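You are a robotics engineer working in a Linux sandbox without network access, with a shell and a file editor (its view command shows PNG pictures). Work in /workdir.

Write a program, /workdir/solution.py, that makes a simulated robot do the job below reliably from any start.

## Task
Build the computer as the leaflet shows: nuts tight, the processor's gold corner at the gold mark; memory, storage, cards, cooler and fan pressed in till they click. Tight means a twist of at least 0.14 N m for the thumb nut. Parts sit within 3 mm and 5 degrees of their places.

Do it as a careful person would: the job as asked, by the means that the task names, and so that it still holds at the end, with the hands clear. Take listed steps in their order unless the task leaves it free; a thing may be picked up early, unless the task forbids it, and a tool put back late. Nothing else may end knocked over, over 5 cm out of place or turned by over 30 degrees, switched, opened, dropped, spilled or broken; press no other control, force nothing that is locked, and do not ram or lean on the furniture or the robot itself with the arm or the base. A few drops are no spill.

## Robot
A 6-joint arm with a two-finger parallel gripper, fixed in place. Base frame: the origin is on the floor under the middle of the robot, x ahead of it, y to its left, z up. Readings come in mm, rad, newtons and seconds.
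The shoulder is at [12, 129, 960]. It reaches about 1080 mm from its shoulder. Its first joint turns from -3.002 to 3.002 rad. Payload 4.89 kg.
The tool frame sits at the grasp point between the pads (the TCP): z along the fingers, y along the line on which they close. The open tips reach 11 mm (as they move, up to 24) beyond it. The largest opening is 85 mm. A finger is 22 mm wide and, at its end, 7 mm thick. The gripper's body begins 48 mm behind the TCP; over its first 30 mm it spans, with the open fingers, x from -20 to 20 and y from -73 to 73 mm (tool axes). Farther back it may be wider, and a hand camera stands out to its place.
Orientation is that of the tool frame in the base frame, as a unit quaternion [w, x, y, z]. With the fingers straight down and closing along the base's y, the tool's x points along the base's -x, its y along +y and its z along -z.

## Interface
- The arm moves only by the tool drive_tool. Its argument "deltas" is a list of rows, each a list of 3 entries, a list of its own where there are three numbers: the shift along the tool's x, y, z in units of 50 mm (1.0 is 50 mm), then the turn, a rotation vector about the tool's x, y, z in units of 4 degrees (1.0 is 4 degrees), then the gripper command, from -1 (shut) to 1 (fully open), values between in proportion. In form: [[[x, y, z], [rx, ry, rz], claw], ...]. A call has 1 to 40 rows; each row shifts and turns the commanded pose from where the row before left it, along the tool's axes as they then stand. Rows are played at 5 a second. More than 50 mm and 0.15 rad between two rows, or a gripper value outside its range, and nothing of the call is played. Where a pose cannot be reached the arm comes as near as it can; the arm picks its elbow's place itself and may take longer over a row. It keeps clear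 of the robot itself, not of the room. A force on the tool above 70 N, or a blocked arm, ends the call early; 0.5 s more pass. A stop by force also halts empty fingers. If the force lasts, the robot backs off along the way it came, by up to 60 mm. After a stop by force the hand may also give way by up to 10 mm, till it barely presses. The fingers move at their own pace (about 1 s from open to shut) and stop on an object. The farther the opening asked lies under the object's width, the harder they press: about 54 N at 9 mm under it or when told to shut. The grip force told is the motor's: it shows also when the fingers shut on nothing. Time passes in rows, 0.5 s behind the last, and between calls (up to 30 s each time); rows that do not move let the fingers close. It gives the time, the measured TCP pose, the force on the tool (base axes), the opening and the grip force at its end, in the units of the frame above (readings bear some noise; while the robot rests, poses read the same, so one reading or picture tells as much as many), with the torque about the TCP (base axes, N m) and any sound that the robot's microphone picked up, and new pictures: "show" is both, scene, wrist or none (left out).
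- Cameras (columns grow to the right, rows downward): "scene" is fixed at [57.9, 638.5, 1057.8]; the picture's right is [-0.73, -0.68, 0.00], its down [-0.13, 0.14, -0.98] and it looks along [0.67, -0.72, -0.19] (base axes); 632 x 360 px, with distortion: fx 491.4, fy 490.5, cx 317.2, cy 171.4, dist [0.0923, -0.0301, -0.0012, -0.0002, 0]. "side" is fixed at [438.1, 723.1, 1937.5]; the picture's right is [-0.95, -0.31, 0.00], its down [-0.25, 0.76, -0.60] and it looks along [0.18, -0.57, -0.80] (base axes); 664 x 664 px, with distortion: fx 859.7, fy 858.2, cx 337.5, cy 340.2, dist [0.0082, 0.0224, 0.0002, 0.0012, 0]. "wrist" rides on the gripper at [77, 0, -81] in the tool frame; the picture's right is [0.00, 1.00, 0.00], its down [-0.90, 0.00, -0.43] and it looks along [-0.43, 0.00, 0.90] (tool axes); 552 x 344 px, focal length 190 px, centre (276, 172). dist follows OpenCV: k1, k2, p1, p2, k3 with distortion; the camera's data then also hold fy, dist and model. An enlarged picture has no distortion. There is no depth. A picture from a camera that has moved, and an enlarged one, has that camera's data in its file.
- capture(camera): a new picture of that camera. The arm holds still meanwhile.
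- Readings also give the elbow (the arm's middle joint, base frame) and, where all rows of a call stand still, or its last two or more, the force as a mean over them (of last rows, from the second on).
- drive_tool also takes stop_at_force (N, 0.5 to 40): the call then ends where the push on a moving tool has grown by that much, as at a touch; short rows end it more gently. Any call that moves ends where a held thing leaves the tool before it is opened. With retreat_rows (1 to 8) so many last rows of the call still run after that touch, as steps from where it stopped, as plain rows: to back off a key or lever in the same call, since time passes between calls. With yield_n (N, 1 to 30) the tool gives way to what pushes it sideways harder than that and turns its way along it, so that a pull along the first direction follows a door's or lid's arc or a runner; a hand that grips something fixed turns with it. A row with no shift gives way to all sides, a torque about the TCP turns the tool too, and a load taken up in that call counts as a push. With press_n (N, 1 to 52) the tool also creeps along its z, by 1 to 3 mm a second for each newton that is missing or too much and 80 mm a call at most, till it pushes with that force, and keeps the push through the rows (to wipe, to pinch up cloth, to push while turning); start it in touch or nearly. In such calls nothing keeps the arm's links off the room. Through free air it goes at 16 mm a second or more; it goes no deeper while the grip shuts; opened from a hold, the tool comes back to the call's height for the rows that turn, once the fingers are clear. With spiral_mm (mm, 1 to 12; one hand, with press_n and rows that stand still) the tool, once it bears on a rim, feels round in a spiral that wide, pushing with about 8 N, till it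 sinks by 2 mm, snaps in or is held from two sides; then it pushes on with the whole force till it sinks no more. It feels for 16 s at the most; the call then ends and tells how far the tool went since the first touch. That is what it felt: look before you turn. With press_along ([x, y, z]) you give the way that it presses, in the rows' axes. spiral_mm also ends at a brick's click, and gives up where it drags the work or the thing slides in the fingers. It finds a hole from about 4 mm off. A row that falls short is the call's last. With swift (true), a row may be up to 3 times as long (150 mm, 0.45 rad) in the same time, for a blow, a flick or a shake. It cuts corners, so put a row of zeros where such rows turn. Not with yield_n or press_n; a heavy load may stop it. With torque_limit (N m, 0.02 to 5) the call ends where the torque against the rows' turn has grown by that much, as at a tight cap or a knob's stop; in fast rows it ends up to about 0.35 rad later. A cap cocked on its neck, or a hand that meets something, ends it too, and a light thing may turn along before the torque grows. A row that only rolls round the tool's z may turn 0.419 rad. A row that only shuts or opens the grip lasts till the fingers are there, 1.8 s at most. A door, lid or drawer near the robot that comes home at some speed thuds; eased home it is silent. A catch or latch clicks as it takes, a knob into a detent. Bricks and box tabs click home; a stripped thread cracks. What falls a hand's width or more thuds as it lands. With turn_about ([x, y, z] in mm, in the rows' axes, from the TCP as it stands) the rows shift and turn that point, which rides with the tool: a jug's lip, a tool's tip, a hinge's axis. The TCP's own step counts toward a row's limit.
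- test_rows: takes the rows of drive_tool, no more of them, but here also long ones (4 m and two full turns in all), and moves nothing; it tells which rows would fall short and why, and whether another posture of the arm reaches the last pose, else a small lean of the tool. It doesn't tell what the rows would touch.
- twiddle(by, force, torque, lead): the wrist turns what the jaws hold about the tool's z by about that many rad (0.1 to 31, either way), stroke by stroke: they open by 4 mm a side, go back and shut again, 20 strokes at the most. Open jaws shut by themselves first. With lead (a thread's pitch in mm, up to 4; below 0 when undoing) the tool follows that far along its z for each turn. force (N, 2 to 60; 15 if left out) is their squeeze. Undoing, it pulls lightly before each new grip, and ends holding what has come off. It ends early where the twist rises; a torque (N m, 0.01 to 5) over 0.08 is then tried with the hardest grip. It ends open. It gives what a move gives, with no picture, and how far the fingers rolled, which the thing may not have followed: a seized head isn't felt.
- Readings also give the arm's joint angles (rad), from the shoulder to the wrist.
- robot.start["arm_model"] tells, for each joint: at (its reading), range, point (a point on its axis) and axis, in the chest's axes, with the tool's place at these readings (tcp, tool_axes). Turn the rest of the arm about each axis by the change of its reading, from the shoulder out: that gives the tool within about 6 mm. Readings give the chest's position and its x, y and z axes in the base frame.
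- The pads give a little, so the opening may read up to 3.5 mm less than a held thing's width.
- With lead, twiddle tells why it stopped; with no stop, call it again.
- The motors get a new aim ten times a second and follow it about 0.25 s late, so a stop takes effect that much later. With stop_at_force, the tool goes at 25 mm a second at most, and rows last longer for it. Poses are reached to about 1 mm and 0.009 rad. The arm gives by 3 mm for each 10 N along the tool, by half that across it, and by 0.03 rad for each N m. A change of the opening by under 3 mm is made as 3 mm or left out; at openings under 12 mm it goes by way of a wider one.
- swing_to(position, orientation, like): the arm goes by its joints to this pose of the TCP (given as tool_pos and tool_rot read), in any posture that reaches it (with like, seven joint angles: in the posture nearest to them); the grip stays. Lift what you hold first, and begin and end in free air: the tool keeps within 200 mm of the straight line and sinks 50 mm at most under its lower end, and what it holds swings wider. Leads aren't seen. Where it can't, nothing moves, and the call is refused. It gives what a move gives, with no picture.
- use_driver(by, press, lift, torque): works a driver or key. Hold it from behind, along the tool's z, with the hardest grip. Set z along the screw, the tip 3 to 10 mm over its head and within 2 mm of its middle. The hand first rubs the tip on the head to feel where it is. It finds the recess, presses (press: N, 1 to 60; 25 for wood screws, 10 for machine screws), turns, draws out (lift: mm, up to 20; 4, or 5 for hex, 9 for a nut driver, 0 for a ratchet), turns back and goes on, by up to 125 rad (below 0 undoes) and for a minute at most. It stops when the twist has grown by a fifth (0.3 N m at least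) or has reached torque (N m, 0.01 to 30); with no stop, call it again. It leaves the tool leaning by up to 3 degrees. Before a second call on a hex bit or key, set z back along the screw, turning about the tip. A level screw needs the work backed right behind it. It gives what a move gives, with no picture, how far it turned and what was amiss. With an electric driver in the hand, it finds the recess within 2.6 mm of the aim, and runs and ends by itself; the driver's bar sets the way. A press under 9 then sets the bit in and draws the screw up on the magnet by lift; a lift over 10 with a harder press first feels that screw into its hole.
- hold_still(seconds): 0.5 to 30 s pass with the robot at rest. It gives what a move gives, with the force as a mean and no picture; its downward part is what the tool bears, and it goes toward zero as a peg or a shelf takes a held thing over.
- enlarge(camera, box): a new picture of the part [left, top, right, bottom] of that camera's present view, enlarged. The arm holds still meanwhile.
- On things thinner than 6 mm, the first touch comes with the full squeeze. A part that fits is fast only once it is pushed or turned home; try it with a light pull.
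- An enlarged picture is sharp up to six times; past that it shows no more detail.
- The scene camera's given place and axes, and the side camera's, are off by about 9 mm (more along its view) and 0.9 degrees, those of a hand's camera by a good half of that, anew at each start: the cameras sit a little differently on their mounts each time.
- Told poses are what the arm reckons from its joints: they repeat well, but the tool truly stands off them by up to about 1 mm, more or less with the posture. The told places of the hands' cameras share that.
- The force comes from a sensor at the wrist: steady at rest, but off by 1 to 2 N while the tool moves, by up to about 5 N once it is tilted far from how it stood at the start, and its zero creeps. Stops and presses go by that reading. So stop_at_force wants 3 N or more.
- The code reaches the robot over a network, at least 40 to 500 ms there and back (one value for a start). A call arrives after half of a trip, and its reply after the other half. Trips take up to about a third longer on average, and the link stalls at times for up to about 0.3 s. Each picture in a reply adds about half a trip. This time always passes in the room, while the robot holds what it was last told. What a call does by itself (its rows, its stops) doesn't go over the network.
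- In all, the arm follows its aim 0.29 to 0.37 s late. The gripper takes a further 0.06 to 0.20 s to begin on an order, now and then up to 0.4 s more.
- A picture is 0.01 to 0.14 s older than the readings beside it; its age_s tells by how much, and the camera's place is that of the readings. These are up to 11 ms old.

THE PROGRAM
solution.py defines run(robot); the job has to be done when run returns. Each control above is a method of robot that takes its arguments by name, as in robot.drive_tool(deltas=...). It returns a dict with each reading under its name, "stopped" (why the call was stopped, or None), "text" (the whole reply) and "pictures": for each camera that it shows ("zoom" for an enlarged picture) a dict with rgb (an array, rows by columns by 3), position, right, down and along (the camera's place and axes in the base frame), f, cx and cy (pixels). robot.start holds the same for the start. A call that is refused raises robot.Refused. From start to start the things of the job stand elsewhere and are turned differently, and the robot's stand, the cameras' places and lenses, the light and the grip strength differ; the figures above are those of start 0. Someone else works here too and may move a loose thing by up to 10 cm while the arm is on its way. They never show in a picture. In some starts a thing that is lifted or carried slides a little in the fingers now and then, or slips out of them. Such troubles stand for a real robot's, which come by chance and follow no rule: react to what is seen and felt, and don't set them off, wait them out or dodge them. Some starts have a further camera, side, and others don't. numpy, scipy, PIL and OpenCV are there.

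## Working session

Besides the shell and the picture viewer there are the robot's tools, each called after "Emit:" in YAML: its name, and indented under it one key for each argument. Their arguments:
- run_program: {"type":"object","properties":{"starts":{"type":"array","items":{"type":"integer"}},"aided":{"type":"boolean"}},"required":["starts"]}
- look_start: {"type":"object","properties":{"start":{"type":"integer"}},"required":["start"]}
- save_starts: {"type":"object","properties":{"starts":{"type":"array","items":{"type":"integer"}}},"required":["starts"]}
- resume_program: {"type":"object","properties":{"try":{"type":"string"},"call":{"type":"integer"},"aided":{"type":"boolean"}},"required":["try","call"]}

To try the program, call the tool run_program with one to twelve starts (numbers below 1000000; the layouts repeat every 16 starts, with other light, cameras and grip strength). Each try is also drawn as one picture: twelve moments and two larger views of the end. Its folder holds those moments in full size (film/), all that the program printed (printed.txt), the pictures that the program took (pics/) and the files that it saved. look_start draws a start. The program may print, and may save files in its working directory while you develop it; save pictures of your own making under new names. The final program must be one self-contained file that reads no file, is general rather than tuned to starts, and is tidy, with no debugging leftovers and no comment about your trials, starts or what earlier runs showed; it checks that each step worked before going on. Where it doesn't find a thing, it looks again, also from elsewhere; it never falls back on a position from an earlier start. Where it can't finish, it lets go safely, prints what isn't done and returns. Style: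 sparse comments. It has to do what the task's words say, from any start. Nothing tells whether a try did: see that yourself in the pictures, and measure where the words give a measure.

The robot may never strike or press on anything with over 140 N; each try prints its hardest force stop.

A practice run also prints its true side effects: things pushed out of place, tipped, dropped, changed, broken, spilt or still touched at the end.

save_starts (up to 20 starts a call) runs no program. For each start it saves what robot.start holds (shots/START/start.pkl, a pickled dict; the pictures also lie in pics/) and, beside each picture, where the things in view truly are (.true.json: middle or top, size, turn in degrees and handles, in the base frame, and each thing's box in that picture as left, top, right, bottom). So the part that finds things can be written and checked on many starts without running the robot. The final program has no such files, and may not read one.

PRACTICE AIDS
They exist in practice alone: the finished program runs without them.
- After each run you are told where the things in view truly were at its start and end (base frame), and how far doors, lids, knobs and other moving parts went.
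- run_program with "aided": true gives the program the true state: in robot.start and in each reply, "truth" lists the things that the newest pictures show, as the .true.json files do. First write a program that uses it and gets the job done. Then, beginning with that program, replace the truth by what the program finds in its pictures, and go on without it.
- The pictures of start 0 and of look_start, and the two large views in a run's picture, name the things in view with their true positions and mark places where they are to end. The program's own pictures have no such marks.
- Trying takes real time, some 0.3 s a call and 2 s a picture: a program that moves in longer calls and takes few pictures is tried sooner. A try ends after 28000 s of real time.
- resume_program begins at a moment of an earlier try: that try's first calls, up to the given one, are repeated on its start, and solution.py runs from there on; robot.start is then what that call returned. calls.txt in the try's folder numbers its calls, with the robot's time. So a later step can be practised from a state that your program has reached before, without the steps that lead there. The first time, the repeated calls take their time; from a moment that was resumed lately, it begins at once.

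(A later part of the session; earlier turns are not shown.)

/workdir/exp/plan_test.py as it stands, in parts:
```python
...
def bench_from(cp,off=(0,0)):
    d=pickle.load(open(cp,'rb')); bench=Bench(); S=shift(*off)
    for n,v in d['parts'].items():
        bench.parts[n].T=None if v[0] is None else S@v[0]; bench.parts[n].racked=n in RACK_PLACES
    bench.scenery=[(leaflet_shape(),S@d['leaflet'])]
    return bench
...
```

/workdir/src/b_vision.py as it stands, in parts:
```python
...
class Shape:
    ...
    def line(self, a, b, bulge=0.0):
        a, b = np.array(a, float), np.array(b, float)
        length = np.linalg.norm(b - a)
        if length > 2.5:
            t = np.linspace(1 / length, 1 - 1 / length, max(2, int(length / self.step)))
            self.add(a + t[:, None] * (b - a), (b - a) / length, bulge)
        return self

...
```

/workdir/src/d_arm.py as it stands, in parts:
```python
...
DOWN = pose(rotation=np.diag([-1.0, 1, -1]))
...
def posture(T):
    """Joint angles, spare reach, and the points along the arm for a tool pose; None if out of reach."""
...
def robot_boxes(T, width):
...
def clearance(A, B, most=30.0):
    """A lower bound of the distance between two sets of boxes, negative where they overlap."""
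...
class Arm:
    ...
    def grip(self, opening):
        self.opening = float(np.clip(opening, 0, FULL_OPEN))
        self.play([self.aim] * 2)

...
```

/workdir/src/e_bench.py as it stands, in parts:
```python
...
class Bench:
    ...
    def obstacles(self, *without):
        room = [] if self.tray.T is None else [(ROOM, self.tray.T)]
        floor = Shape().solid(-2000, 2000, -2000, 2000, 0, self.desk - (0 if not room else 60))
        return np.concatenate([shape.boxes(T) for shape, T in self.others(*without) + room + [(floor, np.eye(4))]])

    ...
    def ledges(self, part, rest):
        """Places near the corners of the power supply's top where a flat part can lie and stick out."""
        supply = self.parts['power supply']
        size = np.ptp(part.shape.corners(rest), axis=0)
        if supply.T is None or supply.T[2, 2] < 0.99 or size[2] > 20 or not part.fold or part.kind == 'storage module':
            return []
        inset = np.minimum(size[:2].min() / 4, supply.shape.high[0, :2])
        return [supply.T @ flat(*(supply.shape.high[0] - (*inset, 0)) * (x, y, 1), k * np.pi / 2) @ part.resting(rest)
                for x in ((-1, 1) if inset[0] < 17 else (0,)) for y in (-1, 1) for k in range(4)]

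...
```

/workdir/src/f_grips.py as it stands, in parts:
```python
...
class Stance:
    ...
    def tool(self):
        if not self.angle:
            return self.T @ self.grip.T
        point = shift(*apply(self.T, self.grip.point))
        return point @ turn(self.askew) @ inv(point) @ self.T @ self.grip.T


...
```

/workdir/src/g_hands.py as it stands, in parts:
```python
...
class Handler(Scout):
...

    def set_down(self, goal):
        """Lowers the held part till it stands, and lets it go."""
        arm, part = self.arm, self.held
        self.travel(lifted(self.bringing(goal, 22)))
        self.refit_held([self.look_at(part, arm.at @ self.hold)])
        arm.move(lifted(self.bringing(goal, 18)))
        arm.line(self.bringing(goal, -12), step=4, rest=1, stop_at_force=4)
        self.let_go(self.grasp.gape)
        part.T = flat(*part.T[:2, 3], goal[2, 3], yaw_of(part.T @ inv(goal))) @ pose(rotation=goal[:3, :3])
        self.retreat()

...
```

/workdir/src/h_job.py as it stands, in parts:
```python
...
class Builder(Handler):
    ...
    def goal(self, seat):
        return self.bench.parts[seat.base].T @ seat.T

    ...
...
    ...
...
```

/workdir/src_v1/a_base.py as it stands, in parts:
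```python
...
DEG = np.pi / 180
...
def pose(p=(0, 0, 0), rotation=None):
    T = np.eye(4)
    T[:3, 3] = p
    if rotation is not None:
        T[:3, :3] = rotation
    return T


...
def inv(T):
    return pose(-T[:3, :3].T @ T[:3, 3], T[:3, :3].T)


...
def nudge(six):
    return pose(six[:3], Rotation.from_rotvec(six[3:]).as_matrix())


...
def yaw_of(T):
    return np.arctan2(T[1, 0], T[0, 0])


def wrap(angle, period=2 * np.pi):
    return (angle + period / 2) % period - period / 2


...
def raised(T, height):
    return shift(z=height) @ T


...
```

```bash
        self.weight = 0.7 * self.weight + 0.09 * np.eye(2) + np.outer(across, across)
        self.point[:2] += np.linalg.solve(self.weight, across * miss)
        self.misses.append(abs(miss))

    def twist(self, arm, idle):
        """The torque with which the nut resists being tightened."""
        return (arm.torque - idle[1] + cross(arm.at[:3, 3] - self.point, arm.force - idle[0]) / 1000)[2]

    @property
    def tight(self):
        return np.mean(self.twists[-2:]) >= NUT_TORQUE or np.mean(self.twists[-6:]) >= 0.8 * NUT_TORQUE


class Builder(Handler):
    """Puts the parts in their seats. Due is the number of catches that should hold."""

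    def __init__(self, robot):
        super().__init__(robot)
        self.seats, self.done, self.due = make_seats(), [], 0

    def goal(self, seat):
        return self.bench.parts[seat.base].T @ seat.T

    def height(self, goal):
        """How far the held part is above its goal."""
        return (self.arm.at @ self.hold)[2, 3] - goal[2, 3]

    def sight(self, seat, part, goal, T):
        """Views of a part at T and of its seat at the goal, and the goal as they show it."""
        arm, base = self.arm, self.bench.parts[seat.base]
        others, frame = self.bench.others(base, part) + [(part.shape, T)], inv(base.T) @ shift(*goal[:3, 3])
        frame[:3, :3] = np.eye(3)
        points = np.r_[part.shape.corners(goal), part.shape.corners(T)]
        views = [arm.look_at(points, 22)]
        fit = Fit(base.shape, base.T, views[:1], (1, 1, 0.7, 0.002, 0.002, 0.004), others, frame)
        if base is not self.bench.tray:
            fit.search((1.5, 1.5, 0, 0, 0, 0), 0.75)
        fit.refine()
        say('base', base.name, (as_six(inv(base.T @ frame) @ fit.T @ frame) * (1, 1, 1, 1e3, 1e3, 1e3)).round(1), 'sup %.2f' % fit.support, fit.seen)  # dev
        if self.scene_known:
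            far = arm.watch(points, 30)
            views += [far] * register(far, base.shape, fit.T, goal[:3, 3], 2, others)
        return views, fit.T @ seat.T @ inv(self.goal(seat)) @ goal

    def line_up(self, seat, goal):
        """Brings the held part just above its guides, and returns the goal as seen from there."""
        arm, part = self.arm, self.held
        aside, rise, seen = shift(*seat.aside * self.goal(seat)[:3, 0]), seat.depth + 16, goal
        self.travel(lifted(aside @ self.bringing(goal, rise)))
        for _ in range(3):
            before = aside @ self.bringing(seen, rise)
            views, seen = self.sight(seat, part, goal, arm.at @ self.hold)
            self.refit_held(views)
            distance, angle = gap(before, aside @ self.bringing(seen, rise))
            if distance < 2.5 and angle < 0.025:
                break
            arm.move(lifted(aside @ self.bringing(seen, rise)))
        if seat.aside:
            self.advance(aside @ self.bringing(seen, seat.depth + 5))
        arm.move(self.bringing(seen, seat.depth + 4), step=6)
        return seen

    def sink(self, goal, force, idle):
        """Presses the held part down with that force till it goes no deeper."""
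        for _ in range(8):
            before = self.height(goal)
            self.arm.press(force, idle)
            if before - self.height(goal) < 1.5 and self.arm.force[2] - idle[2] > 0.6 * force:
                break

    def slide(self, goal, way, idle):
        """Slides the part to and fro on a rim, lightly pressed down, till it drops."""
        arm, moved, level = self.arm, 0, None
        for end in (3, -3, 0):
            while moved != end:
                sense = np.sign(end - moved)
                arm.push(idle[2] + 7, 2, 0.8 * sense * way)
                moved, level = moved + sense, level or self.height(goal)
                if self.height(goal) < level - 1.2:
                    return
                if end and (idle - arm.force) @ way * sense > 8:
                    break

    def feel_in(self, seat, goal, idle, doubt):
        """Gets a part that has touched down into its guides; False if it stays on their rim."""
        arm = self.arm
        if seat.slot:
            self.sink(goal, 14, idle)
            for way in (goal[:3, 0], goal[:3, 1], goal[:3, 0]):
                if self.height(goal) > seat.inside and arm.caught <= self.due:
                    say('SLIDE at %.1f' % self.height(goal))  # dev
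                    arm.press(7, idle)
                    self.slide(goal, way, idle)
                    self.sink(goal, 14, idle)
        elif doubt or self.height(goal) > seat.inside:
            arm.push(idle[2] + 11, 8, spiral_mm=3)
        return self.height(goal) < seat.inside

    def regrip(self, goal, idle):
        """Changes to a grip nearer the part's middle, which presses straighter, while it stands in its guides."""
        arm, part, old = self.arm, self.held, self.grasp
        T, obstacles = arm.at @ self.hold, self.bench.obstacles(part)
        slid = np.linalg.norm((apply(arm.at, old.pads[:3, 3]) - apply(T, old.point))[:2])
        for grip in usable(part):
            if grip.cost > old.cost + slid / 12 - 1.1:
                return
            if grip.seats and grip.T[:3, 1] @ old.T[:3, 1] > 0.99:
                stance = Stance(grip, pose(T[:3, 3], goal[:3, :3]))
                if strain(stance.tool(), grip.width, grip.width + 5, 5, obstacles) < np.inf:
                    say('REGRIP', old.label, grip.label)  # dev
                    arm.ease(idle)
                    self.let_go(4)
                    arm.move(stance.tool(), step=12)
                    idle[:] = arm.force
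                    if not self.close_on(part, stance):
                        part.forget()
                        raise Failed('it was lost in a change of grip')
                    return

    def press_home(self, idle, caught):
        """Presses harder and harder till more catches than that hold."""
        for force in PRESSES:
            if self.arm.caught <= caught:
                self.arm.press(force, idle)
        self.arm.ease(idle)

    def insert(self, seat, goal):
        """Lowers the held part into its guides, feeling for them if it meets their rim, and presses it home."""
        arm = self.arm
        for attempt in range(4):
            seen = self.line_up(seat, goal)
            idle = arm.force.copy()
            arm.line(self.bringing(seen, -4), step=4, rest=1, stop_at_force=5)
            say('TOUCH', seat.name, 'height %.1f' % self.height(seen))  # dev
            inside = self.feel_in(seat, seen, idle, seat.depth < 3 and (attempt > 0 or not seat.clicks))
            if seat.clicks and inside and arm.caught <= self.due:
                self.regrip(seen, idle)
                self.press_home(idle, self.due)
            arm.ease(idle)
            say('RESULT', seat.name, 'caught', arm.caught - self.due, 'height %.1f' % self.height(seen))  # dev
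            if arm.caught > self.due if seat.clicks else inside:
                return seen
            arm.move(raised(arm.aim, seat.depth + 6 - self.height(seen)), step=8)
        raise Failed('it would not go in')

    def reach_for(self, stance):
        """Brings the open jaws round a part that is in its seat."""
        self.come_near(stance)
        if not self.advance(stance.tool()):
            raise Failed('something is in the way')

    def secure(self):
        """Presses the clicked parts home again, the latest first, as long as one has been heard to come loose."""
        arm = self.arm
        for seat in reversed(self.done):
            if seat.clicks and arm.caught < self.due:
                part = self.bench.parts[seat.name]
                place = Place(part, raised(part.T, 1), self.bench.obstacles(part), 5, self.seating(part))
                stance = min(map(place.stance, place.choices), key=lambda stance: stance.cost + stance.grip.cost)
                if stance.cost < np.inf:
                    self.reach_for(stance)
                    idle, T = arm.force.copy(), part.T
                    if self.close_on(part, stance):
                        self.press_home(idle, arm.caught)
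                        self.let_go(5)
                    part.T = T
                    self.retreat()
        if arm.caught < self.due:
            raise Failed('a catch has come loose')

    def seating(self, part):
        return [grip for grip in usable(part) if grip.seats]

    def stroke(self, part, goal):
        """The grip that can turn the nut farthest about its stud, and the yaws where that turn begins and ends."""
        obstacles, best = self.bench.obstacles(part), (0.5, None, 0, 0)
        for grip in self.seating(part):
            first, last_roll = None, 0
            for yaw in bearing(goal[:3, 3]) + np.arange(3.2, -3.3, -0.2):
                tool = raised(flat(*goal[:3, 3], yaw), TURNING_HEIGHT) @ grip.T
                if strain(tool, grip.width, grip.opening(), 20, obstacles) > 4:
                    first = None
                    continue
                roll = posture(tool)[0][5]
                first, last_roll = yaw if first is None or abs(roll - last_roll) > 1 else first, roll
                if first - yaw > best[0]:
                    best = first - yaw, grip, first, yaw
            if best[0] > 2.5:
                break
        say('STROKE', round(best[0], 1), best[1] and best[1].label)  # dev
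        if best[1] is None:
            raise Failed('there is no room to turn it')
        return best[1:]

    def run_down(self, thread, idle):
        """One long stroke with a light grip; True if the nut begins to resist."""
        arm = self.arm
        guard = {} if thread.grip.T[2, 2] < -0.999 else {'stop_at_force': 8}
        for _ in range(6):
            yaw = thread.yaw(arm.aim)
            end = max(thread.last, yaw - (1.6 if max(thread.misses[-3:]) > 0.5 else 7))
            whole = arm.play(thread.arc(arm.aim, end), torque_limit=0.25, **guard)
            thread.note(arm.at)
            thread.turned += yaw - thread.yaw(arm.at)
            twist = thread.twist(arm, idle)
            say('twist %.2f turned %.1f miss %.1f' % (twist, thread.turned, thread.misses[-1]))  # dev
            if (whole and end == thread.last) or (not whole and twist > 0.09):
                break
        return twist > 0.09 or thread.turned > NUT_RUN

    def snug_up(self, thread, idle):
        """Short turns with the hardest grip; False if the nut turns out to be still free."""
        arm = self.arm
        for k, yaw in enumerate(np.arange(thread.first - 0.12, max(thread.last, thread.first - 2), -0.12)):
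            arm.play([thread.tool(yaw)])
            thread.turned += 0.12
            thread.twists.append(thread.twist(arm, idle))
            say('snug %.2f' % thread.twists[-1])  # dev
            if thread.tight or (k > 0 and max(thread.twists[-2:]) < 0.08):
                break
        return max(thread.twists[-2:]) >= 0.08

    def tighten(self, part, thread):
        """Screws the nut down, stroke by stroke, till it is tight."""
        arm, grip, snug, doubts = self.arm, thread.grip, False, 2
        if np.linalg.norm(apply(arm.at, grip.pads[:3, 3]) - thread.point) > 25:
            self.reach_for(Stance(grip, flat(*thread.point, thread.first)))
        for stroke in range(100):
            arm.opening = grip.opening()
            arm.glide([arm.aim] + thread.arc(arm.aim, thread.first))
            idle = arm.force, arm.torque
            arm.grip(0 if snug else grip.width - 3)
            if arm.width < grip.width - 2.5:
                part.fixed = False
                part.forget()
                raise Failed('it is not on its stud')
            thread.note(arm.at)
            thread.point[2] -= 1.0 * (stroke == 0)
            snug = self.snug_up(thread, idle) if snug else self.run_down(thread, idle)
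            thread.point[2] += 1.0 * (stroke == 0)
            if thread.tight and thread.turned < 0.75 * NUT_RUN and doubts:
                thread.point[2] += 1.5
                thread.twists, snug, doubts = [0.0] * 6, False, doubts - 1
            if thread.tight or thread.turned > NUT_TRAVEL:
                break
        say('NUT turned %.1f' % thread.turned, np.round(thread.twists[-4:], 2), (thread.point - part.T[:3, 3]).round(1))  # dev
        arm.grip(grip.opening())
        if not thread.tight:
            raise Failed('it would not get tight')

    def inspect(self, seat, part):
        """Looks at the part in its seat. If it is seen to lie otherwise, it counts as loose again."""
        goal = part.T
        views, seen = self.sight(seat, part, goal, goal)
        level = inv(pose(rotation=seen[:3, :3]))
        fit = Fit(part.shape, seen, views, (1, 1, 3, 0.03, 0.03, 0.02), self.bench.others(part), level)
        fit.search((1, 1, 5, 0, 0, 0), 1).refine()
        distance, angle = gap(seen, fit.T)
        say('INSPECT', part.name, (as_six(inv(seen @ level) @ fit.T @ level) * (1, 1, 1, 1e3, 1e3, 1e3)).round(1), 'sup %.2f q %.2f' % (fit.support, fit.quality()), [len(h) for h in fit.hits])  # dev
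        if fit.support > 0.5 and distance < 2.2 and angle < 0.06:
            if part is self.bench.board:
                part.T = flat(*fit.T[:3, 3], yaw_of(fit.T))
        elif not seat.clicks and part.kind != 'nut' and self.examine(part, goal):
            off = min(np.max(np.divide(gap(goal @ S, part.T), (3, 0.08 if part.fold else 0.3))) for S in part.alike)
            say('EXAMINED', part.name, round(off, 2))  # dev
            if off > 1:
                part.fixed = False
                raise Failed('it is not in its seat')
            part.T = goal

    def choose(self, part, goal):
        """Makes the nearest of the like loose parts the one for this seat."""
        like = [other for other in self.bench.loose() if other.kind == part.kind and other.T is not None]
        if not part.fold and part in like:
            nearest = min(like, key=lambda other: gap(other.T, goal)[0])
            part.T, part.last, nearest.T, nearest.last = nearest.T, nearest.last, part.T, part.last

    def install(self, seat):
        part, goal = self.bench.parts[seat.name], self.goal(seat)
        stroke = self.stroke(part, goal) if part.kind == 'nut' else None
        if not part.fixed:
            self.choose(part, goal)
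            like = self.fetch(part, goal, seat.depth + 16, stroke[:1] if stroke else self.seating(part))
            like = self.goal(seat) @ inv(goal) @ (flat(*goal[:3, 3], stroke[1]) if stroke else like)
            seen = self.insert(seat, like)
            self.let_go(min(5, self.grasp.gape))
            found, part.T, part.fixed = part.T, like, True
            if stroke:
                part.T = pose(np.r_[found[:2, 3], seen[2, 3]])
        if stroke:
            thread = Thread(part.T[:3, 3], *stroke)
            self.tighten(part, thread)
            part.T = self.goal(seat)
        self.due = max(self.due, self.arm.caught)
        self.retreat()
        self.inspect(seat, part)
        if stroke and np.linalg.norm((thread.point - part.T[:3, 3])[:2]) > 2:
            self.look_around(self.bench.board.middle)

    def regroup(self, seat):
        """Gets the hand empty and free after a mishap, and looks at how things stand."""
        arm, part = self.arm, self.bench.parts[seat.name]
        if seat.clicks and arm.caught > self.due:
            if self.held is not None:
                self.let_go(5)
            part.T, part.fixed = self.goal(seat), True
        if self.held is not None:
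            self.put_away()
        else:
            if arm.width > max(1, arm.opening + 1):
                arm.grip(arm.width + 5)
            arm.move(lifted(arm.aim @ shift(z=-30), 20))
        if part.T is not None:
            self.look_around(self.goal(seat)[:3, 3])

    def complete(self, seat):
        """Does one step of the leaflet, and sets about it anew after a mishap."""
        for attempt in range(6):
            try:
                if attempt:
                    self.regroup(seat)
                if seat not in self.done:
                    self.install(seat)
                    self.done.append(seat)
                self.secure()
                checkpoint(self, 'done ' + seat.name)  # dev
                return
            except Failed as error:
                say('MISHAP', seat.name, repr(error))  # dev
                reason = error
                if isinstance(error, Lost):
                    self.note_loss()
                checkpoint(self, 'mishap ' + seat.name)  # dev
        raise Failed(f'{seat.name}: {reason}')

    def withdraw(self):
        """Puts down what is held and takes the hand clear of the work."""
        try:
            if self.held is not None:
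                self.put_away()
        except Failed:
            if self.held is not None:
                self.arm.least_width = 0
                self.arm.line(raised(self.arm.aim, -150), step=5, stop_at_force=4)
                self.let_go(6)
        self.arm.line(lifted(self.arm.aim @ shift(z=-30), 120))


def run(robot):
    builder = Builder(robot)
    try:
        builder.survey()
        for seat in builder.seats:
            builder.complete(seat)
    except Failed as error:
        print('Stopped:', error)
    left = [seat.name for seat in builder.seats if seat not in builder.done]
    print('Not done: ' + ', '.join(left) if left else 'All parts are in place.')
    try:
        builder.withdraw()
    except Failed as error:
        print('The hand could not be withdrawn:', error)
E
python3 - <<'E'
from edit import *
sub('b_vision.py',"so that it shows the shape at T; returns the support.","so that it shows the shape at T; False if it doesn't fit.",
"""        view.mount[:] = inv(view.told) @ T @ inv(fit.T) @ view.camera
    return fit.support""","""        view.mount[:] = inv(view.told) @ T @ inv(fit.T) @ view.camera
    return bool(fit.support > 0.5)""")
cut('e_bench.py',"    def locate(self","        fits = []",'''    def seeds(self, part, views, near, radius):
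        """Points around which to search for a fallen part, and how far: patches of its colour if it is small,
        else tiles all over the area."""
        if not part.fold:
            level, seeds = self.desk + 12, []
            small = [(p.shape, p.T) for p in self.parts.values() if not p.fold and p.T is not None]
            for view in views:
                for middle in view.blobs(part.cue, level, *part.bounds):
                    if self.on_desk(middle) and not view.blocked(middle[None], small)[0]:
                        if all(np.linalg.norm(middle - other) > 10 for other, _ in seeds):
                            seeds.append((middle, 14))
            return seeds
        if near is None:
            return []
        steps = np.arange(-(radius // 40) * 40, radius + 1, 40)
        tiles = [np.r_[near[:2] + (x, y), self.desk] for x in steps for y in steps if np.hypot(x, y) <= radius]
        return [(tile, 20) for tile in tiles if self.on_desk(tile)]

    def locate(self, part, views, seeds, poses):
        """The best fit of a fallen part, lying or leaning in any way near a seed, or near one of the poses; or None."""
        others, rough = self.others(part), []
        grain = np.clip(part.radius / 12, 2, 5)
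        for seed, span in seeds:
            for level in self.levels(seed, part):
                for rest in part.rests:
                    lying, yaws = part.resting(rest), part.yaws(rest, 8)
                    spans = (span, span, 0, 0, 0, np.pi / 8 if len(yaws) > 1 else 0)
                    rough += [Fit(part.shape, flat(*seed[:2], level, yaw) @ lying, views, FREE, others, inv(lying))
                              .search(spans, grain) for yaw in yaws]
        rough = sorted(rough, key=lambda fit: -fit.score)[:10]
        rough += [Fit(part.shape, T, views, FREE, others, shift(*part.shape.middle) @ inv(pose(rotation=T[:3, :3])))
                  for T in poses]
''')
sub('e_bench.py',"for fit in sorted(rough, key=lambda fit: -fit.score)[:10]:\n            fit.start","for fit in rough:\n            fit.start")
E
cat > src/z_dev.py <<'E'


import pickle, time, base64, zlib
_TRUTH=[]; _L=open('log.txt','w'); _N=[0]; _T0=time.time(); _CALLS=[0]; LENSES={}
np.set_printoptions(precision=2,suppress=True,linewidth=200)
def say(*a):
    print(*a,file=_L); _L.flush()
def world(b):
    a=b.arm
    return dict(calls=_CALLS[0],arm={k:getattr(a,k) for k in('aim','at','opening','settled','least_width','caught')},cams={c.name:dict(c.__dict__) for c in (a.wrist,a.scene)},
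           parts={n:(p.T,p.fixed,p.last,p.racked) for n,p in b.bench.parts.items()},leaflet=b.bench.scenery[0][1] if b.bench.scenery else None,
           held=b.held and b.held.name,hold=b.hold,grasp=b.grasp and b.grasp.__dict__,scene_known=b.scene_known,due=b.due,done=[s.name for s in b.done])
def log(kind,*a):
    if kind=='play':
        arm,part,opt=a; e=arm.at[:3,3]-part[-1][:3,3]; r=part[-1][:3,:3]@as_six(inv(part[-1])@arm.at)[3:]
        extra=[l for l in arm.text.split('\n') if l.split(':')[0] not in('time','tool_pos','tool_rot','ft_force','mean force','wrist_torque','width','grip_force','joint angles','elbow','chest position','chest axes','stops so far',"joints allow a turn about the tool's z of")]
        opt={k:round(v,2) for k,v in opt.items() if k!='press_along'}
        say('  #%d %s n%d at %s e %s %s F %s M %s w %.1f g %.0f %s %s'%(_CALLS[0],arm.text.split('\n')[0][6:],len(part)-1,arm.at[:3,3].round(1),e.round(1),(r*1000).round().astype(int),arm.force.round(1),arm.torque,arm.width,arm.grip_force,opt or '',' | '.join(extra).replace("the force on the tool changed by as much as was asked; the commanded pose now lies on the row's line, as far along as the tool got",'touch')))
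    elif kind=='look':
        arm,v=a[:2]; v.n=_CALLS[0]
        if _TRUTH: pickle.dump(_TRUTH[0],open('t%03d.pkl'%v.n,'wb'))
        ok,buf=cv2.imencode('.png',v.rgb)
        pickle.dump(dict(png=buf,f=v.f,centre=v.centre,told=v.told,tool=v.tool,width=arm.width,mount=v.mount.copy(),white=v.white.copy(),far=len(a)>2),open('v%03d.pkl'%v.n,'wb'))
        say('  view',v.n,'f %.0f'%v.f,'far'*(len(a)>2))
    elif kind in('held','fallen'):
        b=a[0]; d=world(b); d['views']=[(v.n,v.mount.copy()) for v in a[-1]]; d['part']=b.held.name if kind=='held' else a[1].name
        pickle.dump(d,open('%s%03d.pkl'%(kind[0],_CALLS[0]),'wb'))
    elif kind=='truth':
        b=a[0]; part=b.held
        if not _TRUTH: return
        c=part.shape.corners(np.eye(4)); mid=(c.min(0)+c.max(0))/2; est=apply(part.T,mid)
        things=[t for t in _TRUTH[0] if 'centre' in t and t['name']=={'nut':'thumb nut'}.get(part.kind,part.kind)]
        if things:
            t=min(things,key=lambda t:np.linalg.norm(t['centre']-est)); R=b.arm.at[:3,:3]
            say('TRUE',part.name,'vs nominal',((t['centre']-apply(b.arm.at@inv(b.grasp.T),mid))@R).round(1),'vs hold',((t['centre']-est)@R).round(1),'tilt',t['tilt'])
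    else: say(kind,*a)
class Counting:
    def __init__(self,robot): self._r=robot
    def __getattr__(self,k):
        v=getattr(self._r,k)
        if k in('start','Refused'): return v
        def call(**kw):
            _CALLS[0]+=1
            r=v(**kw)
            if r.get('truth'): _TRUTH[:]=[r['truth']]
            return r
        return call
def checkpoint(b,name):
    pickle.dump(world(b),open('cp%03d.pkl'%_CALLS[0],'wb')); say('== checkpoint',_CALLS[0],name,'cpu %.0f'%time.process_time())
def unpack(blob):
    d=pickle.loads(zlib.decompress(base64.b64decode(blob)))
    for n,c in d['cams'].items():
        T=c['told']; LENSES[n]=dict(rgb=np.zeros((int(c['size'][1]),int(c['size'][0]),3)),f=c['f'],cx=c['centre'][0],cy=c['centre'][1],dist=c['distortion'],position=T[:3,3],right=T[:3,0],down=T[:3,1],along=T[:3,2])
    return d
def restore(b,d):
    _CALLS[0]=d['calls']
    for k,v in d['arm'].items(): setattr(b.arm,k,v)
    for c in (b.arm.wrist,b.arm.scene): c.__dict__.update(d['cams'][c.name])
    for n,v in d['parts'].items(): p=b.bench.parts[n]; p.T,p.fixed,p.last,p.racked=v
    if d['leaflet'] is not None: b.bench.scenery=[(leaflet_shape(),d['leaflet'])]
    b.scene_known,b.due,b.done=d['scene_known'],d['due'],[s for s in b.seats if s.name in d['done']]
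    if d['held']:
        b.held,b.hold=b.bench.parts[d['held']],d['hold']; b.grasp=min(GRIPS[b.held.kind],key=lambda g:np.abs(g.T-d['grasp']['T']).sum())
E
cat > exp/common.py <<'E'
import traceback
def begin(robot):
    d=unpack(STATE) if STATE else None
    b=Builder(Counting(robot))
    if d: restore(b,d)
    return b,b.arm,b.bench.parts,{s.name:s for s in b.seats}
def attempt(b,seat):
    say('START',seat.name)
    try:
        b.complete(seat); return True
    except Exception as e:
        say('FAILED',seat.name,repr(e)); checkpoint(b,'failed'); print('FAILED',seat.name,repr(e)[:80])
        if not isinstance(e,Failed): say(traceback.format_exc())
        try: b.withdraw()
        except Exception: say(traceback.format_exc())
        b.bench.parts[seat.name].fixed=True; b.due=b.arm.caught
        return False
E
cat > exp/all.py <<'E'
def run(robot):
    b,arm,P,S=begin(robot)
    if not STATE: b.survey(); checkpoint(b,'surveyed')
    for s in b.seats:
        if s not in b.done and not attempt(b,s) and s.name in('mainboard',): break
    b.withdraw(); say('END',len(b.done)); print('done',len(b.done))
E
python3 - <<'E'
import re
s=open('/workdir/dev.py').read()
a=s.index('def loadmos'); b=s.index('def draw')
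s=s[:a]+s[b:]
a=s.index('def loadview'); b=s.index('def truth')
s=s[:a]+'''def loadview(run,n,mount=None,white=None):
    d=pickle.load(open('%s/v%03d.pkl'%(run,n),'rb')); T=d['told']
    scr=robot_screens(d['tool'],d['width']) if d.get('far') else [(hand_shape(round(d['width'])),d['tool'])]
    v=View(dict(rgb=cv2.imdecode(d['png'],1),f=d['f'],cx=d['centre'][0]+.5,cy=d['centre'][1]+.5,position=T[:3,3],right=T[:3,0],down=T[:3,1],along=T[:3,2]),d['tool'],scr,d['mount'] if mount is None else mount,d.get('white',np.ones(3)) if white is None else white); v.n=n
    return v
class Blank: pass
def loadworld(f):
    d=pickle.load(open(f,'rb')); run=os.path.dirname(f)
    b=Builder.__new__(Builder); b.bench=Bench(); b.arm=Arm.__new__(Arm); b.seats=make_seats(); b.held=b.grasp=b.hold=None
    for k,v in d['arm'].items(): setattr(b.arm,k,v)
    for n,v in d['parts'].items(): p=b.bench.parts[n]; p.T,p.fixed,p.last,p.racked=v
    if d['leaflet'] is not None: b.bench.scenery=[(leaflet_shape(),d['leaflet'])]
    b.scene_known,b.due,b.done=d['scene_known'],d['due'],[s for s in b.seats if s.name in d['done']]
    if d['held']: b.held,b.hold=b.bench.parts[d['held']],d['hold']; b.grasp=min(GRIPS[b.held.kind],key=lambda g:np.abs(g.T-d['grasp']['T']).sum())
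    return b,[loadview(run,n,m) for n,m in d.get('views',[])],b.bench.parts.get(d.get('part'))
'''+s[b:]
s=s.replace("def say(*a): pass\n","def say(*a): pass\ndef checkpoint(*a): pass\nLENSES={}\n")
open('/workdir/dev.py','w').write(s)
E
./mk.sh exp/all.py && wc -l solution.py; python3 -m pyflakes solution.py 2>&1 | head
```

```text
2289 solution.py
python3.13: No module named pyflakes
```

```bash
cd /workdir; wc -l src/*.py
cat > exp/mock.py <<'E'
"""kinematic mock: checks plans, routes and reach without pictures"""
from dev import *
import dev, traceback
from exp.plan_test import bench_from
class Fake:
    class Refused(Exception): pass
    def __init__(s): s.T=pose((444.8,284.7,1085.5))@DOWN; s.w=85.; s.t=0; s.calls=0; s.b=None; s.grabw=0; s.worst=(99,''); s.turned=0; s.tq=0; s.F=0; s.tag=''
    def reply(s,stopped=None,text=''):
        x,y,z,w=Rotation.from_matrix(s.T[:3,:3]).as_quat()
        return dict(tool_rot=[w,x,y,z],tool_pos=s.T[:3,3],width=s.w,text=text,stopped=stopped,ft_force=[0,0,s.F],wrist_torque=[0,0,s.tq],grip_force=0)
    def drive_tool(s,deltas,**o):
        s.calls+=1; s.t+=.8; b=s.b; text=''; s.F=o.get('press_n',0)
        assert 1<=len(deltas)<=40
        for d,r,c in deltas:
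            d=np.array(d)*50; r=np.array(r)*4*DEG; lim=.419 if np.abs(r[:2]).max()<1e-3 else .15
            if np.linalg.norm(d)>50 or np.linalg.norm(r)>lim: raise s.Refused('row %s %s'%(d,r))
            A=s.T; s.T=s.T@nudge(np.r_[d,r]); s.t+=.2; want=(c+1)*42.5; s.w=max(want,s.grabw) if want<s.grabw else want
            p=posture(s.T)
            if p is None or abs(p[0][5])>3.05: print('   UNREACH',s.tag,s.T[:3,3].round(),s.T[:3,2].round(2))
            if s.tag.startswith('tighten') and want<s.grabw:
                s.turned-=wrap(yaw_of(s.T@inv(A))); s.tq=max(0,(s.turned-38)*.3)
                if 'torque_limit' in o and s.tq>.25: return s.reply('torque')
            if s.floor is not None and b.held is not None and 'stop_at_force' in o and (s.T@b.hold)[2,3]<s.floor:
                s.T=raised(s.T,s.floor-(s.T@b.hold)[2,3]); return s.reply('touch')
            if p is not None and 'stop_at_force' not in o and 'press_n' not in o and not s.tag.startswith('tighten'):
                c=clearance(robot_boxes(s.T,s.w),b.bench.obstacles(b.held,s.target),5)
                if c<s.worst[0]: s.worst=(round(c,1),s.tag)
        if o.get('press_n',0)>30 and s.clicks: text='heard: snap'; s.clicks=False
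        return s.reply(None,text)
class Mock(Builder):
    def __init__(s,bench):
        f=Fake(); f.floor=f.target=None; f.clicks=False; pic=dict(rgb=np.zeros((9,9,3)),f=1,cx=0,cy=0,position=(0,0,0),right=X,down=Y,along=Z)
        f.start=dict(f.reply(),pictures=dict(wrist=pic,scene=pic)); super().__init__(f); s.f=f; f.b=s; s.bench=bench; s.legs=[]
        s.arm.look_at=lambda *a:None
    def confirm(s,*a): return True
    def review(s,v): pass
    def refit_held(s,v): s.held.T=s.arm.at@s.hold
    def sight(s,seat,part,goal,T): return [],goal
    def inspect(s,*a): pass
    def touch_down(s,part,st): s.arm.line(st.tool(),stop_at_force=3); return True
    def take(s,part,st):
        s.f.tag='take '+part.name; s.f.target=part; s.legs.append((part.name,st.grip.label,round(st.angle/DEG))); return super().take(part,st)
    def close_on(s,part,st): s.f.grabw=st.grip.width; return super().close_on(part,st)
    def set_down(s,goal): s.f.tag='set_down '+s.held.name; s.f.floor=goal[2,3]; super().set_down(goal); s.f.floor=None
    def insert(s,seat,goal):
        s.f.tag='insert '+seat.name; s.f.floor=goal[2,3]+(6 if 'nut' in seat.name else 0); s.f.clicks=seat.clicks; r=super().insert(seat,goal); s.f.floor=None; return r
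    def tighten(s,part,th): s.f.tag='tighten '+part.name; s.f.turned=0; super().tighten(part,th); s.f.tq=0
CPS={int(r[-2:])%16:sorted(glob.glob(r+'/cp*.pkl'))[0] for r in glob.glob('/workdir/runs/020_start*')}
def whole(k):
    b=Mock(bench_from(CPS[k])); t0=time.time()
    def say(*a):
        if a[0] in('MISHAP','REGRIP') or (a[0]=='route' and a[3]<-2): print('  ',*a,b.f.tag)
    dev.say=say
    for s in b.seats:
        try: b.complete(s)
        except Failed as e: print('  FAILED',e); b.withdraw(); b.bench.parts[s.name].fixed=True
    b.withdraw()
    extra=[l[0] for l,m in zip(b.legs,b.legs[1:]) if l[0]==m[0]]+(['PSU moved'] if sum(l[0]=='power supply' for l in b.legs)>1 else [])
    print('layout',k,'time %.0f calls %d cpu %.0f'%(b.f.t,b.f.calls,time.time()-t0),'worst',b.f.worst,extra,flush=True)
E
for ks in "0,1,2,3,4,5" "6,8,9,12,13,14"; do (python3 - > /tmp/m_$ks.txt 2>&1 <<E
from exp.mock import *
for k in ($ks): whole(k)
E
) & done; wait; cat /tmp/m_*.txt | cut -c1-220
```

```text
    87 src/a_base.py
   394 src/b_vision.py
   237 src/c_parts.py
   305 src/d_arm.py
   215 src/e_bench.py
   188 src/f_grips.py
   387 src/g_hands.py
   389 src/h_job.py
    63 src/z_dev.py
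  2265 total
   MISHAP nut 1 Failed('it would not get tight') tighten nut 1
   MISHAP nut 1 Failed('it would not get tight') tighten nut 1
   MISHAP nut 1 Failed('it would not get tight') tighten nut 1
   MISHAP nut 1 Failed('it would not get tight') tighten nut 1
   MISHAP nut 1 Failed('it would not get tight') tighten nut 1
   MISHAP nut 1 Failed('it would not get tight') tighten nut 1
  FAILED nut 1: it would not get tight
   MISHAP nut 2 Failed('it would not get tight') tighten nut 2
   MISHAP nut 2 Failed('it would not get tight') tighten nut 2
   MISHAP nut 2 Failed('it would not get tight') tighten nut 2
   MISHAP nut 2 Failed('it would not get tight') tighten nut 2
   MISHAP nut 2 Failed('it would not get tight') tighten nut 2
   MISHAP nut 2 Failed('it would not get tight') tighten nut 2
  FAILED nut 2: it would not get tight
   MISHAP nut 3 Failed('it would not get tight') tighten nut 3
   MISHAP nut 3 Failed('it would not get tight') tighten nut 3
   MISHAP nut 3 Failed('it would not get tight') tighten nut 3
   MISHAP nut 3 Failed('it would not get tight') tighten nut 3
   MISHAP nut 3 Failed('it would not get tight') tighten nut 3
   MISHAP nut 3 Failed('it would not get tight') tighten nut 3
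  FAILED nut 3: it would not get tight
   MISHAP nut 4 Failed('it would not get tight') tighten nut 4
   MISHAP nut 4 Failed('it would not get tight') tighten nut 4
   MISHAP nut 4 Failed('it would not get tight') tighten nut 4
   MISHAP nut 4 Failed('it would not get tight') tighten nut 4
   MISHAP nut 4 Failed('it would not get tight') tighten nut 4
   MISHAP nut 4 Failed('it would not get tight') tighten nut 4
  FAILED nut 4: it would not get tight
Traceback (most recent call last):
  File "<stdin>", line 2, in <module>
  File "/workdir/exp/mock.py", line 55, in whole
    try: b.complete(s)
         ~~~~~~~~~~^^^
  File "/workdir/src/h_job.py", line 350, in complete
    self.install(seat)
    ~~~~~~~~~~~~^^^^^^
  File "/workdir/src/h_job.py", line 312, in install
    seen = self.insert(seat, like)
  File "/workdir/exp/mock.py", line 46, in insert
    s.f.tag='insert '+seat.name; s.f.floor=goal[2,3]+(6 if 'nut' in seat.name else 0); s.f.clicks=seat.clicks; r=super().insert(seat,goal); s.f.floor=None; return r
                                                                                                                 ~~~~~~~~~~~~~~^^^^^^^^^^^
  File "/workdir/src/h_job.py", line 165, in insert
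    self.press_home(idle, self.due)
    ~~~~~~~~~~~~~~~^^^^^^^^^^^^^^^^
  File "/workdir/src/h_job.py", line 151, in press_home
    self.arm.press(force, idle)
    ~~~~~~~~~~~~~~^^^^^^^^^^^^^
  File "/workdir/src/d_arm.py", line 269, in press
    side *= min(1, np.linalg.norm(side) / 4)
numpy._core._exceptions._UFuncOutputCastingError: Cannot cast ufunc 'multiply' output from dtype('float64') to dtype('int64') with casting rule 'same_kind'
   MISHAP nut 1 Failed('it would not get tight') tighten nut 1
   MISHAP nut 1 Failed('it would not get tight') tighten nut 1
   MISHAP nut 1 Failed('it would not get tight') tighten nut 1
   MISHAP nut 1 Failed('it would not get tight') tighten nut 1
   MISHAP nut 1 Failed('it would not get tight') tighten nut 1
   MISHAP nut 1 Failed('it would not get tight') tighten nut 1
  FAILED nut 1: it would not get tight
   MISHAP nut 2 Failed('it would not get tight') tighten nut 2
   MISHAP nut 2 Failed('it would not get tight') tighten nut 2
   MISHAP nut 2 Failed('it would not get tight') tighten nut 2
   MISHAP nut 2 Failed('it would not get tight') tighten nut 2
   MISHAP nut 2 Failed('it would not get tight') tighten nut 2
   MISHAP nut 2 Failed('it would not get tight') tighten nut 2
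  FAILED nut 2: it would not get tight
   MISHAP nut 3 Failed('it would not get tight') tighten nut 3
   MISHAP nut 3 Failed('it would not get tight') tighten nut 3
   MISHAP nut 3 Failed('it would not get tight') tighten nut 3
   MISHAP nut 3 Failed('it would not get tight') tighten nut 3
   MISHAP nut 3 Failed('it would not get tight') tighten nut 3
   MISHAP nut 3 Failed('it would not get tight') tighten nut 3
  FAILED nut 3: it would not get tight
   MISHAP nut 4 Failed('it would not get tight') tighten nut 4
   MISHAP nut 4 Failed('it would not get tight') tighten nut 4
   MISHAP nut 4 Failed('it would not get tight') tighten nut 4
   MISHAP nut 4 Failed('it would not get tight') tighten nut 4
   MISHAP nut 4 Failed('it would not get tight') tighten nut 4
   MISHAP nut 4 Failed('it would not get tight') tighten nut 4
  FAILED nut 4: it would not get tight
Traceback (most recent call last):
  File "<stdin>", line 2, in <module>
  File "/workdir/exp/mock.py", line 55, in whole
    try: b.complete(s)
         ~~~~~~~~~~^^^
  File "/workdir/src/h_job.py", line 350, in complete
    self.install(seat)
    ~~~~~~~~~~~~^^^^^^
  File "/workdir/src/h_job.py", line 312, in install
    seen = self.insert(seat, like)
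  File "/workdir/exp/mock.py", line 46, in insert
    s.f.tag='insert '+seat.name; s.f.floor=goal[2,3]+(6 if 'nut' in seat.name else 0); s.f.clicks=seat.clicks; r=super().insert(seat,goal); s.f.floor=None; return r
                                                                                                                 ~~~~~~~~~~~~~~^^^^^^^^^^^
  File "/workdir/src/h_job.py", line 165, in insert
    self.press_home(idle, self.due)
    ~~~~~~~~~~~~~~~^^^^^^^^^^^^^^^^
  File "/workdir/src/h_job.py", line 151, in press_home
    self.arm.press(force, idle)
    ~~~~~~~~~~~~~~^^^^^^^^^^^^^
  File "/workdir/src/d_arm.py", line 269, in press
    side *= min(1, np.linalg.norm(side) / 4)
numpy._core._exceptions._UFuncOutputCastingError: Cannot cast ufunc 'multiply' output from dtype('float64') to dtype('int64') with casting rule 'same_kind'
```

```bash
cd /workdir; sed -i "s/ft_force=\[0,0,s.F\],wrist_torque=\[0,0,s.tq\]/ft_force=[0.,0.,s.F],wrist_torque=[0.,0.,s.tq*(s.w<=s.grabw)]/" exp/mock.py
cat > exp/mockall.sh <<'E'
for ks in "0,1,2,3,4,5" "6,8,9,12,13,14"; do (python3 - > /tmp/m_$ks.txt 2>&1 <<F
from exp.mock import *
for k in ($ks): whole(k)
F
) & done; wait; cat /tmp/m_*.txt | uniq | cut -c1-200 | head -70
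E
bash exp/mockall.sh
```

```text
   REGRIP ([2, 0, 22], [-0.4, 0.0, -0.9], 'y') ([0, 0, 22], [0.0, 0.0, -1.0], 'y') insert fan
   REGRIP ([5, -7, 59], [0.5, 0.0, -0.9], 'y') ([5, -7, 59], [0.0, 0.0, -1.0], 'y') insert graphics card
layout 0 time 856 calls 345 cpu 7 worst (np.float64(1.1), 'insert storage module') []
   route 300 220 -2.8 insert storage module
   REGRIP ([-2, 0, 22], [0.5, 0.0, -0.9], 'y') ([0, 0, 22], [0.0, 0.0, -1.0], 'y') insert fan
   REGRIP ([5, -7, 59], [0.5, 0.0, -0.9], 'y') ([5, -7, 59], [0.0, 0.0, -1.0], 'y') insert graphics card
layout 1 time 901 calls 355 cpu 9 worst (np.float64(0.5), 'insert storage module') ['cooler']
   REGRIP ([0, 0, 30], [0.5, 0.0, -0.9], 'y') ([0, 0, 30], [0.0, 0.0, -1.0], 'y') insert memory stick 2
   REGRIP ([0, -2, 50], [0.6, 0.0, -0.8], 'y') ([0, -2, 50], [0.0, 0.0, -1.0], 'y') insert network card
   REGRIP ([-10, -7, 66], [0.7, 0.0, -0.7], 'y') ([5, -7, 59], [0.0, 0.0, -1.0], 'y') insert graphics card
layout 2 time 981 calls 388 cpu 22 worst (np.float64(1.1), 'insert storage module') ['cooler']
   REGRIP ([0, -12, 90], [0.0, -0.4, -0.9], 'x') ([0, 0, 90], [0.0, 0.0, -1.0], 'x') insert cooler
   REGRIP ([-2, 0, 22], [0.5, 0.0, -0.9], 'y') ([0, 0, 22], [0.0, 0.0, -1.0], 'y') insert fan
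   REGRIP ([5, -7, 59], [0.4, 0.0, -0.9], 'y') ([5, -7, 59], [0.0, 0.0, -1.0], 'y') insert graphics card
layout 3 time 872 calls 349 cpu 7 worst (np.float64(1.1), 'insert storage module') []
   REGRIP ([-14, 0, 17], [0.1, 0.0, -1.0], 'y') ([0, 0, 14], [0.0, 0.0, -1.0], 'y') insert storage module
   REGRIP ([-30, 0, 30], [0.0, 0.0, -1.0], 'y') ([0, 0, 30], [0.0, 0.0, -1.0], 'y') insert memory stick 1
   REGRIP ([2, 0, 22], [-0.4, 0.0, -0.9], 'y') ([0, 0, 22], [0.0, 0.0, -1.0], 'y') insert fan
   REGRIP ([5, -7, 59], [0.6, 0.0, -0.8], 'y') ([5, -7, 59], [0.0, 0.0, -1.0], 'y') insert graphics card
layout 4 time 888 calls 367 cpu 13 worst (np.float64(0.5), 'insert storage module') ['cooler']
   route 300 220 -2.4 insert storage module
   REGRIP ([-2, 0, 22], [0.5, 0.0, -0.9], 'y') ([0, 0, 22], [0.0, 0.0, -1.0], 'y') insert fan
layout 5 time 915 calls 363 cpu 21 worst (np.float64(1.1), 'insert storage module') ['cooler', 'PSU moved']
   REGRIP ([0, 0, 30], [0.5, 0.0, -0.9], 'y') ([0, 0, 30], [0.0, 0.0, -1.0], 'y') insert memory stick 2
   REGRIP ([0, -2, 50], [0.6, 0.0, -0.8], 'y') ([0, -2, 50], [0.0, 0.0, -1.0], 'y') insert network card
   REGRIP ([5, -7, 66], [0.8, 0.0, -0.6], 'y') ([5, -7, 59], [0.0, 0.0, -1.0], 'y') insert graphics card
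layout 6 time 1133 calls 433 cpu 25 worst (np.float64(1.0), 'take fan') ['cooler', 'fan']
   route 300 220 -5.8 insert storage module
   REGRIP ([-28, 0, 17], [0.3, 0.0, -1.0], 'y') ([0, 0, 14], [0.0, 0.0, -1.0], 'y') insert storage module
   REGRIP ([-42, 0, 30], [0.0, 0.0, -1.0], 'y') ([0, 0, 30], [0.0, 0.0, -1.0], 'y') insert memory stick 1
   REGRIP ([0, 12, 90], [0.0, -0.4, -0.9], 'x') ([0, 0, 90], [0.0, 0.0, -1.0], 'x') insert cooler
   REGRIP ([-2, 0, 22], [0.5, 0.0, -0.9], 'y') ([0, 0, 22], [0.0, 0.0, -1.0], 'y') insert fan
layout 8 time 866 calls 351 cpu 10 worst (np.float64(0.5), 'insert storage module') []
   REGRIP ([-2, 0, 22], [0.5, 0.0, -0.9], 'y') ([0, 0, 22], [0.0, 0.0, -1.0], 'y') insert fan
   REGRIP ([5, -7, 59], [0.7, 0.0, -0.7], 'y') ([5, -7, 59], [0.0, 0.0, -1.0], 'y') insert graphics card
layout 9 time 856 calls 343 cpu 10 worst (np.float64(1.1), 'insert storage module') []
   route 300 220 -3.1 insert storage module
   REGRIP ([-28, 0, 17], [0.0, 0.0, -1.0], 'y') ([0, 0, 14], [0.0, 0.0, -1.0], 'y') insert storage module
   REGRIP ([0, 0, 90], [-0.0, -0.6, -0.8], 'x') ([0, 0, 90], [0.0, 0.0, -1.0], 'x') insert cooler
   REGRIP ([2, 0, 22], [-0.8, 0.0, -0.6], 'y') ([0, 0, 22], [0.0, 0.0, -1.0], 'y') insert fan
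layout 12 time 889 calls 357 cpu 12 worst (np.float64(0.5), 'insert storage module') ['mainboard']
   REGRIP ([-2, 0, 22], [0.5, 0.0, -0.9], 'y') ([0, 0, 22], [0.0, 0.0, -1.0], 'y') insert fan
   REGRIP ([0, -2, 50], [0.4, 0.0, -0.9], 'y') ([0, -2, 50], [0.0, 0.0, -1.0], 'y') insert network card
   REGRIP ([5, -7, 59], [0.7, 0.0, -0.7], 'y') ([5, -7, 59], [0.0, 0.0, -1.0], 'y') insert graphics card
layout 13 time 990 calls 381 cpu 19 worst (np.float64(1.4), 'insert fan') ['cooler']
   REGRIP ([5, -7, 59], [0.5, 0.0, -0.9], 'y') ([5, -7, 59], [0.0, 0.0, -1.0], 'y') insert graphics card
layout 14 time 839 calls 339 cpu 6 worst (np.float64(1.1), 'insert storage module') []
```

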